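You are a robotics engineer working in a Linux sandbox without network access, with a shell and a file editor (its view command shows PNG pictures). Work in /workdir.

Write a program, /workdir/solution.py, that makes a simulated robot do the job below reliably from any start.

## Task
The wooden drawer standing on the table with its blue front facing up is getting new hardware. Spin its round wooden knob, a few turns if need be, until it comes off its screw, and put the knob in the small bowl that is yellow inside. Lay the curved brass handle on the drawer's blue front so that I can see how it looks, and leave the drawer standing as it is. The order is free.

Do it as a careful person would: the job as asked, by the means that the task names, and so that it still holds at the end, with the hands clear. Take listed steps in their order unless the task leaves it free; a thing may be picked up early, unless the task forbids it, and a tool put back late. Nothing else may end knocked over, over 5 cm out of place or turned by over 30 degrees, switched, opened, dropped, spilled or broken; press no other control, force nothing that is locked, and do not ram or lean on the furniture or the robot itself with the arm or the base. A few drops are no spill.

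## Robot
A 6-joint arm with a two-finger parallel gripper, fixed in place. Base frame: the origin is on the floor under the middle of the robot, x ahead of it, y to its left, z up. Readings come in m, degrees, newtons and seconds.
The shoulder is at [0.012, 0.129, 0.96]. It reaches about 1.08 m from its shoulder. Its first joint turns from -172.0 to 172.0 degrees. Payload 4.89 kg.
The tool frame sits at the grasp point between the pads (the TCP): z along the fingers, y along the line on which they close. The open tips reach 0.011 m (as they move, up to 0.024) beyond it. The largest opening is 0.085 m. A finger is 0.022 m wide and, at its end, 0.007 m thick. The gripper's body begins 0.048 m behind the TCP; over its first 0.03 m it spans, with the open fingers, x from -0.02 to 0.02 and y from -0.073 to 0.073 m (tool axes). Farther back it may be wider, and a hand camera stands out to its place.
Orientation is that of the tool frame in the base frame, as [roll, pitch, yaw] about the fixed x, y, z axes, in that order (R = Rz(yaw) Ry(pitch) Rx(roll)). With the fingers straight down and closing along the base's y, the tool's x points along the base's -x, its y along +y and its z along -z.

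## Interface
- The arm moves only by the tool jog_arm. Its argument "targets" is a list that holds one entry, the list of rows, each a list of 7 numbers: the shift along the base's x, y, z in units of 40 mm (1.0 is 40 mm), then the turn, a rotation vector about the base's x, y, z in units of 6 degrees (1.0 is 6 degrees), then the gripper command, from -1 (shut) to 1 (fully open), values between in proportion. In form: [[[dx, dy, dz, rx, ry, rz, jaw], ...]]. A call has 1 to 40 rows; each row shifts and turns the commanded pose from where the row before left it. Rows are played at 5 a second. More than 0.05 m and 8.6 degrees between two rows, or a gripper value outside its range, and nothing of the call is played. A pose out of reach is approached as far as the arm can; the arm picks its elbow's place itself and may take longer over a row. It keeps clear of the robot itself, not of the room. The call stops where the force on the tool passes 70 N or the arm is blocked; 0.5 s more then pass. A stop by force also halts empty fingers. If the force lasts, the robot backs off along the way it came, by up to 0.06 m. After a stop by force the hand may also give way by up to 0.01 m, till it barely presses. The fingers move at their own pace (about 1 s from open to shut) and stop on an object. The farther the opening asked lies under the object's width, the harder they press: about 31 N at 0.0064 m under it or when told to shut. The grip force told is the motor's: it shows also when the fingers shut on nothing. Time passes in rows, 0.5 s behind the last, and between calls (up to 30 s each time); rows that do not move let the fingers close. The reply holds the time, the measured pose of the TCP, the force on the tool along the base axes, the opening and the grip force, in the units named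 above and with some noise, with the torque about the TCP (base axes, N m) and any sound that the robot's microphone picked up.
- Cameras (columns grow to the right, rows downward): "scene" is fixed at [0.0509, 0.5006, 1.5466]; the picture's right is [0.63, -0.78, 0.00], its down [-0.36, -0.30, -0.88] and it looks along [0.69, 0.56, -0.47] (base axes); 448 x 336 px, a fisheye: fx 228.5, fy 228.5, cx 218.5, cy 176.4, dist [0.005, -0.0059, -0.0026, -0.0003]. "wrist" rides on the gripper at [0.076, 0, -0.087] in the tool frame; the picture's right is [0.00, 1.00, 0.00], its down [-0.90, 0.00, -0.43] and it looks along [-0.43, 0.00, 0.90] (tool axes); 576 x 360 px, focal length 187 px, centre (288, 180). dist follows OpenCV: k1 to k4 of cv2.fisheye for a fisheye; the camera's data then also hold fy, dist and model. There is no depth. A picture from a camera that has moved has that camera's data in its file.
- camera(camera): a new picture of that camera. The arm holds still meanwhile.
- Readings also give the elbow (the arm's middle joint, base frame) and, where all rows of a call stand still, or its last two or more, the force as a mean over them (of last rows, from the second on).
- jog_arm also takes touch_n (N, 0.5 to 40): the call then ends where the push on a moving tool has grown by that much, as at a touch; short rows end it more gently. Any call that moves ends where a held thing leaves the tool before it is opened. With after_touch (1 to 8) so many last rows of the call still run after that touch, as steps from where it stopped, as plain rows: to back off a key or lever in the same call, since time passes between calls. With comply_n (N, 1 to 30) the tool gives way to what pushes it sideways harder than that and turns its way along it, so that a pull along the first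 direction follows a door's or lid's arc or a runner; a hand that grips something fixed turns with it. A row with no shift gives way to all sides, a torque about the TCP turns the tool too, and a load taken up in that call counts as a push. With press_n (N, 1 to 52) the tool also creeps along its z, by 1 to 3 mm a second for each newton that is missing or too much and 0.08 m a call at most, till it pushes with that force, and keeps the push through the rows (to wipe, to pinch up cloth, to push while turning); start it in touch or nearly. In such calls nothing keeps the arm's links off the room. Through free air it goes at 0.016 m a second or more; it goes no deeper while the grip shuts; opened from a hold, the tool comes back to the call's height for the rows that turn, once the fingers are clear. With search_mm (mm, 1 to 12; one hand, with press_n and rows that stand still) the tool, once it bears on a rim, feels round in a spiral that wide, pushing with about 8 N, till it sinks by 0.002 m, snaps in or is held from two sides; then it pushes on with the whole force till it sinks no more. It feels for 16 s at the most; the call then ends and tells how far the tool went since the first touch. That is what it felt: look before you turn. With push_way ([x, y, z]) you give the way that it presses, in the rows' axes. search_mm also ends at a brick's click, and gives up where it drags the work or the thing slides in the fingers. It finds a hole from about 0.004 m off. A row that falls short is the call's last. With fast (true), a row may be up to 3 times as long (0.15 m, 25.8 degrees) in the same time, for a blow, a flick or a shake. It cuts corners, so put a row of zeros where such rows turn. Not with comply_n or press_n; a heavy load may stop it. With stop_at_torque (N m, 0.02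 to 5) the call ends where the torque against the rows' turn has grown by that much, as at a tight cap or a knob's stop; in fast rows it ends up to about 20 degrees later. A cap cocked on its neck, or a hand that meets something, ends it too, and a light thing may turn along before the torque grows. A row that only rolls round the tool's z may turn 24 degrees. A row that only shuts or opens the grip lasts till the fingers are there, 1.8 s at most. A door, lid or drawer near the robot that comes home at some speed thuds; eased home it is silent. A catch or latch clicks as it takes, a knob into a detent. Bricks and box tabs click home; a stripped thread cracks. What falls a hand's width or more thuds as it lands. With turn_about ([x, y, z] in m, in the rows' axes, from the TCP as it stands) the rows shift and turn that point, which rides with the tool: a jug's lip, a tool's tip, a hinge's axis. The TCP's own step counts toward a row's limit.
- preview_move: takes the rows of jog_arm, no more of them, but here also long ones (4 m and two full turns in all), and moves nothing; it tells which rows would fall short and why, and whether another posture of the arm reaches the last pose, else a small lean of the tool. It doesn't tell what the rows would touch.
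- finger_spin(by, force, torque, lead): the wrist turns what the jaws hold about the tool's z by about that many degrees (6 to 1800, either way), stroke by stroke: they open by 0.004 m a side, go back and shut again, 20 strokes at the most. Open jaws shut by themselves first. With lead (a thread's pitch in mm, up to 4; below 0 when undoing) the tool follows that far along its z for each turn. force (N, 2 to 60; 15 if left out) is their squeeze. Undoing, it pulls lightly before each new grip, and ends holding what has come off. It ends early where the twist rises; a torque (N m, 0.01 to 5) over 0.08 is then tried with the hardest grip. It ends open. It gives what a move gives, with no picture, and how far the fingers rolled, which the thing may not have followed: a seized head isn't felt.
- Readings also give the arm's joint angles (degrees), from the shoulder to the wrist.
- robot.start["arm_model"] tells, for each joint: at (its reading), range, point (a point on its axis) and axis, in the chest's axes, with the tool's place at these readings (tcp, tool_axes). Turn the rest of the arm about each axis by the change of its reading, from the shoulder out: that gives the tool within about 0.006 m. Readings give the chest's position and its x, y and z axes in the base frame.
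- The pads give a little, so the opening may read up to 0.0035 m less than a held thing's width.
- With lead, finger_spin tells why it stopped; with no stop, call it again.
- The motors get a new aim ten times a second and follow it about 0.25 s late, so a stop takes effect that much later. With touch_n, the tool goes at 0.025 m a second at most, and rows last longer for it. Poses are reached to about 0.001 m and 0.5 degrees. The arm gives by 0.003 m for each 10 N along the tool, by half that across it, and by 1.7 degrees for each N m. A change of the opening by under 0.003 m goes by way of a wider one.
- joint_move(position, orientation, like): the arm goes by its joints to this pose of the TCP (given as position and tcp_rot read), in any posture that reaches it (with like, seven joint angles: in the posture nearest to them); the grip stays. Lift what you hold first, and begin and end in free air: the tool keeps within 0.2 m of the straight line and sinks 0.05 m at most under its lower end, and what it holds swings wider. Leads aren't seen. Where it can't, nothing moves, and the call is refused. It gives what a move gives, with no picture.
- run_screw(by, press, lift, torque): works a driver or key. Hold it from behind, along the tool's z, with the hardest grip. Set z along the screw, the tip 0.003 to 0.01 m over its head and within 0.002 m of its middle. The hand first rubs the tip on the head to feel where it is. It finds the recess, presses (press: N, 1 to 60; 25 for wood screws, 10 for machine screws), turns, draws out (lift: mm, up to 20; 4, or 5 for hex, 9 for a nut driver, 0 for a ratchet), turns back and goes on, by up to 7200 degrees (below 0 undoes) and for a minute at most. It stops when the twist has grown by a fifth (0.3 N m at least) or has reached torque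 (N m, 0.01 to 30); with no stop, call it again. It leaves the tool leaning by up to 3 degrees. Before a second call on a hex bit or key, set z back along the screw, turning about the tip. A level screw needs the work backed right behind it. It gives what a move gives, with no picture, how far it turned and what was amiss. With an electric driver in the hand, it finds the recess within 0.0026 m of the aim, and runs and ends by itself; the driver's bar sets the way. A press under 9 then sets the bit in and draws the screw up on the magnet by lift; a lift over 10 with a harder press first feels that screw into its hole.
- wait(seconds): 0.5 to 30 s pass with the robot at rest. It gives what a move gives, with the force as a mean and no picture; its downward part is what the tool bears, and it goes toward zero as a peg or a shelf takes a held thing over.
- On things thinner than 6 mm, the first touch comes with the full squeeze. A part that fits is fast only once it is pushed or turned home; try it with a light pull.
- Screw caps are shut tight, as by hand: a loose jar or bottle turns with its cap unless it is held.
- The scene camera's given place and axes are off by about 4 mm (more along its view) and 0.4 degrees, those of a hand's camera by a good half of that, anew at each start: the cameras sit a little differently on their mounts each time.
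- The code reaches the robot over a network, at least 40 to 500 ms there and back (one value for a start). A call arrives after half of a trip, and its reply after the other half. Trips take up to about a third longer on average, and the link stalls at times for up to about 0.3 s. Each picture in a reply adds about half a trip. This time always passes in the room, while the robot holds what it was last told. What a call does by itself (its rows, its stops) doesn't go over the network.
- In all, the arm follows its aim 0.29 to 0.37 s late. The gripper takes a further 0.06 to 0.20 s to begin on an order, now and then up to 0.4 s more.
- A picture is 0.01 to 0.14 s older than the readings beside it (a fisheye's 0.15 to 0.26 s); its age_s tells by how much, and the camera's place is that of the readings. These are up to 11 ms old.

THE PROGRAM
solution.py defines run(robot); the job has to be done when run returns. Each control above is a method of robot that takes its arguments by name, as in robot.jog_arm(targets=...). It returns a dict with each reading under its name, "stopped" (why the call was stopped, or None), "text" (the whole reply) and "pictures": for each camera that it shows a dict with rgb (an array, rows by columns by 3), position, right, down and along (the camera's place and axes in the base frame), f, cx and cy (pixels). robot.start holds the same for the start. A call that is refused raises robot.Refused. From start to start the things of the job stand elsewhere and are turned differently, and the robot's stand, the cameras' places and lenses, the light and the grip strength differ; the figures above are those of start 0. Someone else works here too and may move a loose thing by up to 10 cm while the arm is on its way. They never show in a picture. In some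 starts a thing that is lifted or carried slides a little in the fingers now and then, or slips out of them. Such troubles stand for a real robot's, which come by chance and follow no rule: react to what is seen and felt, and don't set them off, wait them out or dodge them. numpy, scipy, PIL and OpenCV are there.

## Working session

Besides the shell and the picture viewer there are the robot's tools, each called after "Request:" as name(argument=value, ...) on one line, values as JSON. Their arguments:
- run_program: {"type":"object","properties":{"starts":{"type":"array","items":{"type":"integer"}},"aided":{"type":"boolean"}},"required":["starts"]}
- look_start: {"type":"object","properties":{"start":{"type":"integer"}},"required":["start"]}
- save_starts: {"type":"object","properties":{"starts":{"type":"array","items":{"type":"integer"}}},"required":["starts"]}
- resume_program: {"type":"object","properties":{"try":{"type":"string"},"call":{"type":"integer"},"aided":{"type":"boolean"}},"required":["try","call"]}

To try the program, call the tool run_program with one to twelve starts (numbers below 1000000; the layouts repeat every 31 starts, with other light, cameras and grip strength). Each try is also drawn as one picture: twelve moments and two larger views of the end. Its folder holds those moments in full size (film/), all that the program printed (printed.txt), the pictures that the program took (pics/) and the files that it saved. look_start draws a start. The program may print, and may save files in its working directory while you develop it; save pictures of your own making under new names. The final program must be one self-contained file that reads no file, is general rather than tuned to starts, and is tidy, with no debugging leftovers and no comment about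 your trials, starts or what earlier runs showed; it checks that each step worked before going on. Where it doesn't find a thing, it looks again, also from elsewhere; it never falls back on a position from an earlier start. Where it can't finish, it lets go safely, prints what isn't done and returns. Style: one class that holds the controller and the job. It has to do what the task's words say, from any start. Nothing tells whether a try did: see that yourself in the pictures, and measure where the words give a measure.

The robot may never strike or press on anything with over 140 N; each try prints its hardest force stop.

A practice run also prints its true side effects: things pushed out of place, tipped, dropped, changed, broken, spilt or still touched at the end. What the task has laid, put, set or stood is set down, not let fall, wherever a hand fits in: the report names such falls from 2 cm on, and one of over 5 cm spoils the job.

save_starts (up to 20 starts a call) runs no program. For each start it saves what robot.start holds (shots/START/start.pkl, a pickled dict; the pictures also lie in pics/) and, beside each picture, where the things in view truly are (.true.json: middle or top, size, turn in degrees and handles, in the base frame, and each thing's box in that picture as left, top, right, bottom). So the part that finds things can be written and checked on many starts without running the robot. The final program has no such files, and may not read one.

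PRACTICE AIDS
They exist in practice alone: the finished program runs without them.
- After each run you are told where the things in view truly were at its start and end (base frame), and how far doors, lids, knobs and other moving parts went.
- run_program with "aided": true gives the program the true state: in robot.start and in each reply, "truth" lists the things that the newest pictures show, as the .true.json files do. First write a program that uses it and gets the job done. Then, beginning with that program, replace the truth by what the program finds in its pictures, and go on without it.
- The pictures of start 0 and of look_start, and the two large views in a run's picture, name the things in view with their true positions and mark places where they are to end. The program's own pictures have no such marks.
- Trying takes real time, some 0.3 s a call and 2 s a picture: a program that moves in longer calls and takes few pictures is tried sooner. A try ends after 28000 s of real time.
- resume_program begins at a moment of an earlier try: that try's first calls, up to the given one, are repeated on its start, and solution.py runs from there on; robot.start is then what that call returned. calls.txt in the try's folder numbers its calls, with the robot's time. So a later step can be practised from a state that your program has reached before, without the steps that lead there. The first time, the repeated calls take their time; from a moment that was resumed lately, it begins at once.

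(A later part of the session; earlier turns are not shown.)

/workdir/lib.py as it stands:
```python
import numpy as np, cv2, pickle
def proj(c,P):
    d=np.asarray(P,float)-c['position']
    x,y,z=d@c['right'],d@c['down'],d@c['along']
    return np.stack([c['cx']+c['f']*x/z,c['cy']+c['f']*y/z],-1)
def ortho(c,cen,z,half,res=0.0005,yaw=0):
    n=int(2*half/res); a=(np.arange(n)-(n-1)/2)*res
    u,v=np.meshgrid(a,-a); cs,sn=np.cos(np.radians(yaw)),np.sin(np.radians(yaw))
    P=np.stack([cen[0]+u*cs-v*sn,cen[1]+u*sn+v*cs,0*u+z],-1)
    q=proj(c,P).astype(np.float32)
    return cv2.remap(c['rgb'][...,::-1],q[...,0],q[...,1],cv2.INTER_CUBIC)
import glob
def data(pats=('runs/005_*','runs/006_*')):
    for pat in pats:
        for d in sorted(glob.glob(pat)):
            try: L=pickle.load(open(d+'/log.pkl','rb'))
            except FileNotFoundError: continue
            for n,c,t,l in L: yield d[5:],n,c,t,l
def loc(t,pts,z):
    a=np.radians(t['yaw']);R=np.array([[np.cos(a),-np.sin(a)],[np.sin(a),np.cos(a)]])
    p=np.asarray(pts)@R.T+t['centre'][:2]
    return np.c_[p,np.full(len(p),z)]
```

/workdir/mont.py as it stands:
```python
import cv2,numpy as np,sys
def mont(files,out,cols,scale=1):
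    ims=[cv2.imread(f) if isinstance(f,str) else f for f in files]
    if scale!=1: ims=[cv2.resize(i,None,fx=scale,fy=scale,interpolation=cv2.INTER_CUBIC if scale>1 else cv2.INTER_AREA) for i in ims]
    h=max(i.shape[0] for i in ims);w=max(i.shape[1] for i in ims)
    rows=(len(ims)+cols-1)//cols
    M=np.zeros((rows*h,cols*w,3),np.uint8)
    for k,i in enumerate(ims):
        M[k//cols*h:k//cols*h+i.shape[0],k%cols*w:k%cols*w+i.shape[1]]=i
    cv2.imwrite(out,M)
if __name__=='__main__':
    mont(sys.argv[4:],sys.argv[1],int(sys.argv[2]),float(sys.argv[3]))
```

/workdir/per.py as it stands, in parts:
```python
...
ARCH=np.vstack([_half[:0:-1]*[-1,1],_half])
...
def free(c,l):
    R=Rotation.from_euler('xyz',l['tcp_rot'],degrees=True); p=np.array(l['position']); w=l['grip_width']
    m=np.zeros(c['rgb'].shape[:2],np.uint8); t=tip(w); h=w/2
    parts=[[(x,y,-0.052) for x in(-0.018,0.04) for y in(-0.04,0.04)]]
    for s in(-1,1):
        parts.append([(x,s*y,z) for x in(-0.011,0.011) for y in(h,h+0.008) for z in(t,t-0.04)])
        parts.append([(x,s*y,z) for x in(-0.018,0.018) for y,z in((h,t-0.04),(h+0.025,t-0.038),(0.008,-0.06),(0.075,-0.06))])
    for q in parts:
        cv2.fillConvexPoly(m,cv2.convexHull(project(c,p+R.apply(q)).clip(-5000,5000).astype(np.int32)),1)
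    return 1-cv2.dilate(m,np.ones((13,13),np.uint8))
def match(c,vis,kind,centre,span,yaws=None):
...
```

View /workdir/v/a.png

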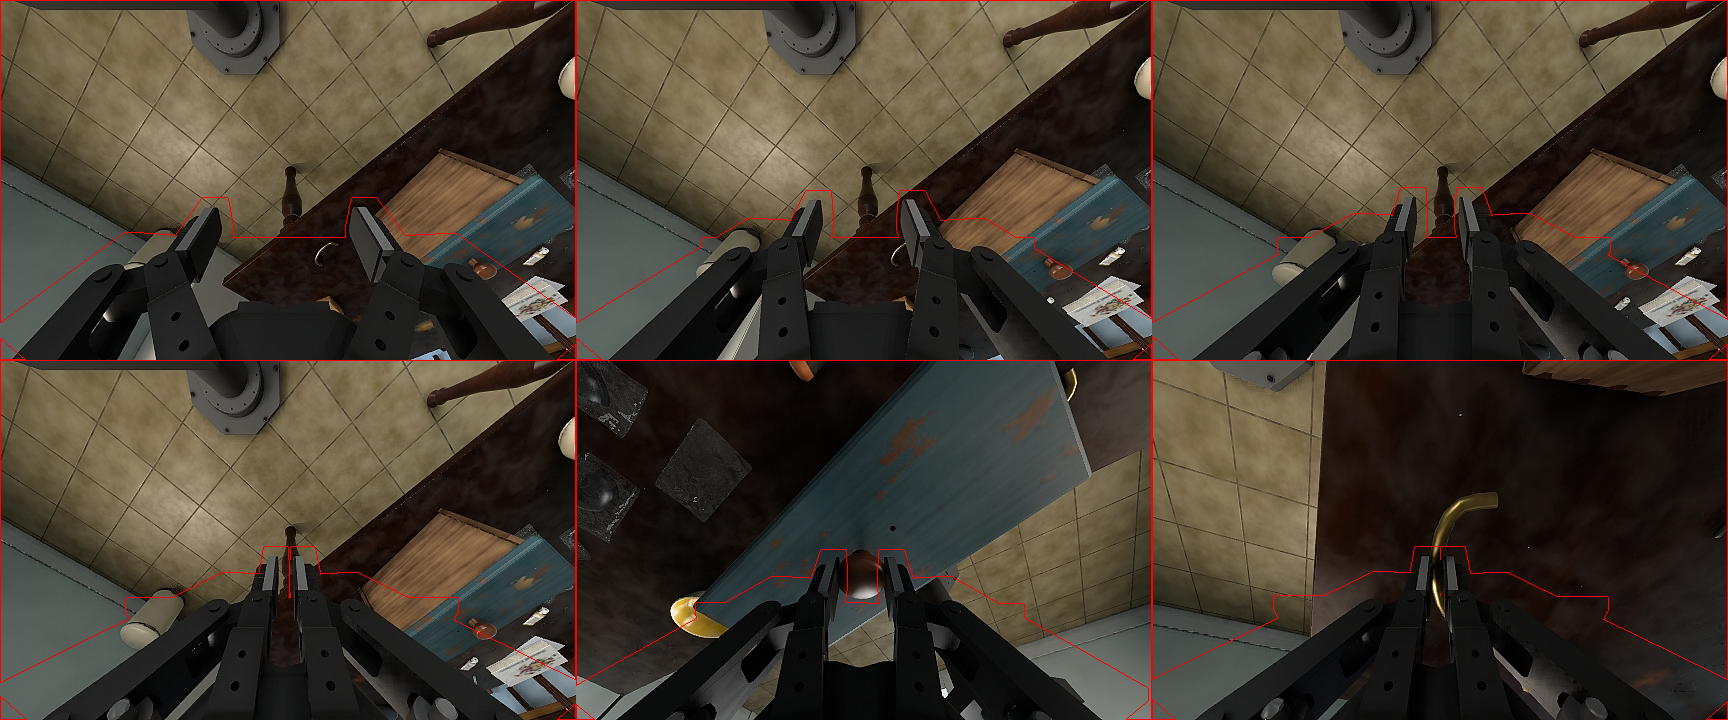

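```bash
cd /workdir; sed -i 's/for x in(-0.018,0.04) for y in(-0.04,0.04)/for x in(-0.02,0.02) for y in(-0.04,0.04)/; s/for x in(-0.018,0.018) for y,z in((h,t-0.04),(h+0.025,t-0.038)/for x in(-0.016,0.016) for y,z in((h,t-0.04),(h+0.022,t-0.04)/' per.py
cat > tcal.py <<'E'
from lib import data
from per import *
from mont import mont
ims=[]
for k,(d,n,c,t,l) in enumerate(data(['runs/004_*'])):
    if k in(0,2,3):
        im=c['rgb'][...,::-1].copy(); m=free(c,l); cs,_=cv2.findContours(m,cv2.RETR_LIST,cv2.CHAIN_APPROX_NONE); cv2.drawContours(im,cs,-1,(0,0,255),1); ims.append(im)
mont(ims,'v/a.png',3)
D={}
for d,n,c,t,l in data(): D.setdefault(d,{})[n]=(c,t,l)
RR=lambda l:Rotation.from_euler('xyz',l['tcp_rot'],degrees=True).as_matrix()
out=[]
for d,V in D.items():
    A=[];B=[]
    for n in('k1','k2'):
        c,t,l=V[n]; f=match(c,free(c,l),'knob',[*t['drawer']['centre'][:2],0.982],0.03)
        A.append(np.c_[np.eye(2),RR(l)[:2,:2]]); B.append(f.point[:2])
    s=np.linalg.solve(np.vstack(A),np.hstack(B)); b=np.r_[s[2:],0]
    row=list((s[:2]-t['drawer']['centre'][:2])*1000)+list(b[:2]*1000)
    for n,kind,name,z in(('hlow','handle','handle',0.765),('dhigh','front','drawer',0.96),('bhigh','bowl','bowl',0.805)):
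        c,t,l=V[n]; m=free(c,l); c=dict(c,position=c['position']-RR(l)@b)
        f=match(c,m,kind,[*t[name]['centre'][:2],z],0.03)
        e=np.r_[f.point[:2]-t[name]['centre'][:2],0]*1000
        row+=list((RR(l).T@e)[:2])
        if kind=='handle':
            a=np.radians(f.yaw); row.append(e[1]*np.cos(a)-e[0]*np.sin(a))
    out.append(row)
np.set_printoptions(precision=1,suppress=True,linewidth=150)
out=np.array(out);print(out); print(out.mean(0)); print(out.std(0))
E
python3 tcal.py
```

```text
[[-1.1 -0.2  1.7  0.  -1.   2.8 -2.8 -0.9  2.7 -0.2  1.4]
 [ 0.2 -2.  -0.2 -1.9 -0.9 -2.1 -2.1  1.3 -3.2  3.  -1.5]
 [-1.6 -0.8  4.4  0.8  0.7  1.2 -1.2  2.2  0.5  2.1 -0.2]
 [ 1.1 -0.8  3.4  2.5 -0.1 -3.  -3.1  0.  -1.8  0.4 -1.1]
 [ 0.7 -0.2  2.3 -3.4 -1.3  2.2 -2.2 -0.4 -2.3 -1.2 -0.7]
 [-0.7 -1.2 -0.4 -0.2  1.  -0.2 -0.2  0.9  0.9  2.4  0.9]
 [-0.  -1.4  0.8 -0.9  0.1  0.5 -0.5  1.3 -1.4  1.6 -1.6]
 [-2.2 -1.1 -0.1  0.1  0.8  0.7  0.7  1.8  0.   2.5  0.2]
 [-0.4  0.9  1.8  0.4 -1.   1.3 -1.3  0.9  0.9  0.   0. ]
 [-0.2 -2.  -1.5  1.1  1.5 -1.1 -1.1  2.2 -0.4  4.1  0.9]
 [-1.   0.8  0.1  0.5 -1.1 -0.5 -0.5  0.9  0.9  0.6 -0.3]
 [-1.2 -0.6  3.6  0.1  0.5 -1.2 -1.2  1.8 -0.  -0.2  1.4]
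 [-0.2 -1.8  1.4 -1.7  1.2  1.8 -1.7 -0.4 -2.3  2.7 -1.3]
 [-0.6 -1.6 -0.5 -1.6  0.   1.3 -1.3  3.6 -0.9  1.4  0.2]
 [ 1.1 -2.   2.8 -0.5  0.1 -1.7 -1.7  1.3 -1.4  1.6 -0.9]
 [-1.4 -2.   3.6 -1.5 -1.4 -3.4 -3.4  2.2  0.5  2.9 -0.1]
 [-1.4 -0.4  1.4 -2.5  0.1  0.7  0.7  2.2  2.3  2.   1.5]
 [-2.  -1.3  1.7  1.   1.2 -1.8 -1.8  2.7  0.   4.3  0.4]
 [ 0.5 -1.3  1.1  0.4 -0.1 -2.3 -2.3  2.2 -0.5  2.8 -1.5]
 [-1.6 -0.8 -1.  -1.3 -0.4 -2.5 -2.5  0.9  0.9 -0.2  1.4]
 [-0.  -1.8  0.4  1.4 -1.1  0.6 -0.6  1.3 -1.4  2.3 -0.2]
 [-1.4 -0.7  0.9  2.3  0.6  3.2 -3.2  2.2  0.5  2.5  1.2]
 [-0.6  0.8  0.2 -0.1 -0.7  2.9 -2.9  0.9  0.9  0.1  2.1]
 [-0.4 -1.8  4.2 -0.2 -0.8 -1.8 -1.8  1.3  0.5  2.  -0.9]]
[-0.6 -1.   1.3 -0.2 -0.1 -0.1 -1.6  1.4 -0.2  1.6  0.1]
[0.9 0.9 1.6 1.4 0.9 1.9 1.1 1.  1.4 1.4 1.1]
```

View /workdir/v/a.png

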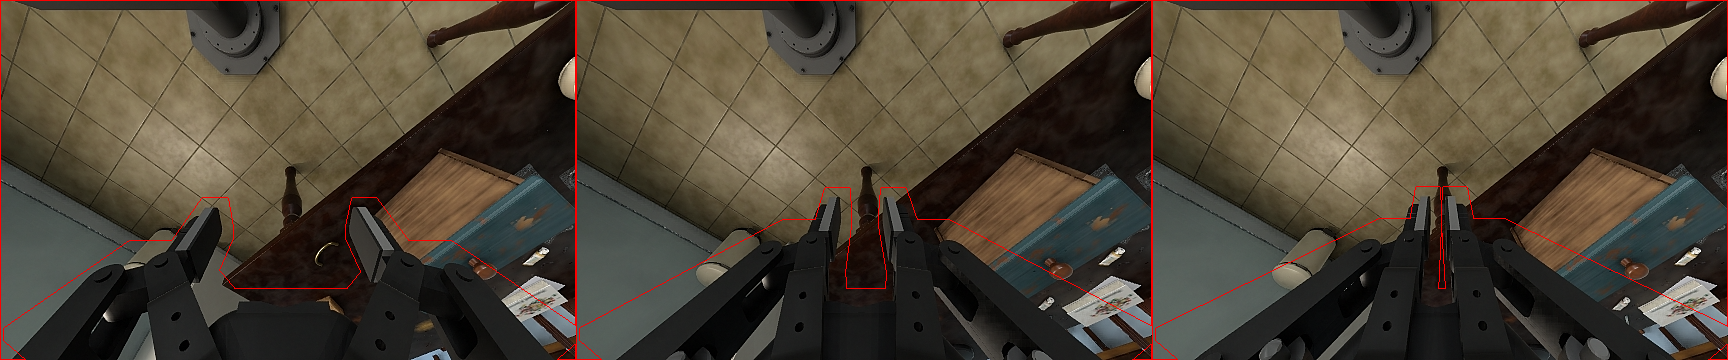

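```bash
cd /workdir; cat > tov.py <<'E'
from lib import data, ortho
from per import *
from mont import mont
ims=[];ims2=[]
for d,n,c,t,l in data():
    if n in('k1','k2') and len(ims)<24:
        f=match(c,free(c,l),'knob',[*t['drawer']['centre'][:2],0.982],0.03)
        im=ortho(c,f.point,0.982,0.025,0.00025); cv2.circle(im,(100,100),66,(0,255,0),1); ims.append(im)
    if n=='hlow' and len(ims2)<6:
        f=match(c,free(c,l),'handle',[*t['handle']['centre'][:2],0.765],0.03)
        im=ortho(c,f.point,0.765,0.0665,0.00025,f.yaw)[150:380]
        for p in ARCH: cv2.circle(im,(int(265.5+p[0]/0.00025),int(265.5-150-p[1]/0.00025)),2,(0,0,255),-1)
        ims2.append(im)
mont(ims,'v/a.png',8); mont(ims2,'v/b.png',3)
a=cv2.imread('v/a.png');b=cv2.imread('v/b.png'); cv2.imwrite('v/a.png',np.vstack([a[:,:b.shape[1]],b]))
E
python3 tov.py
```

```text
(no output)
```

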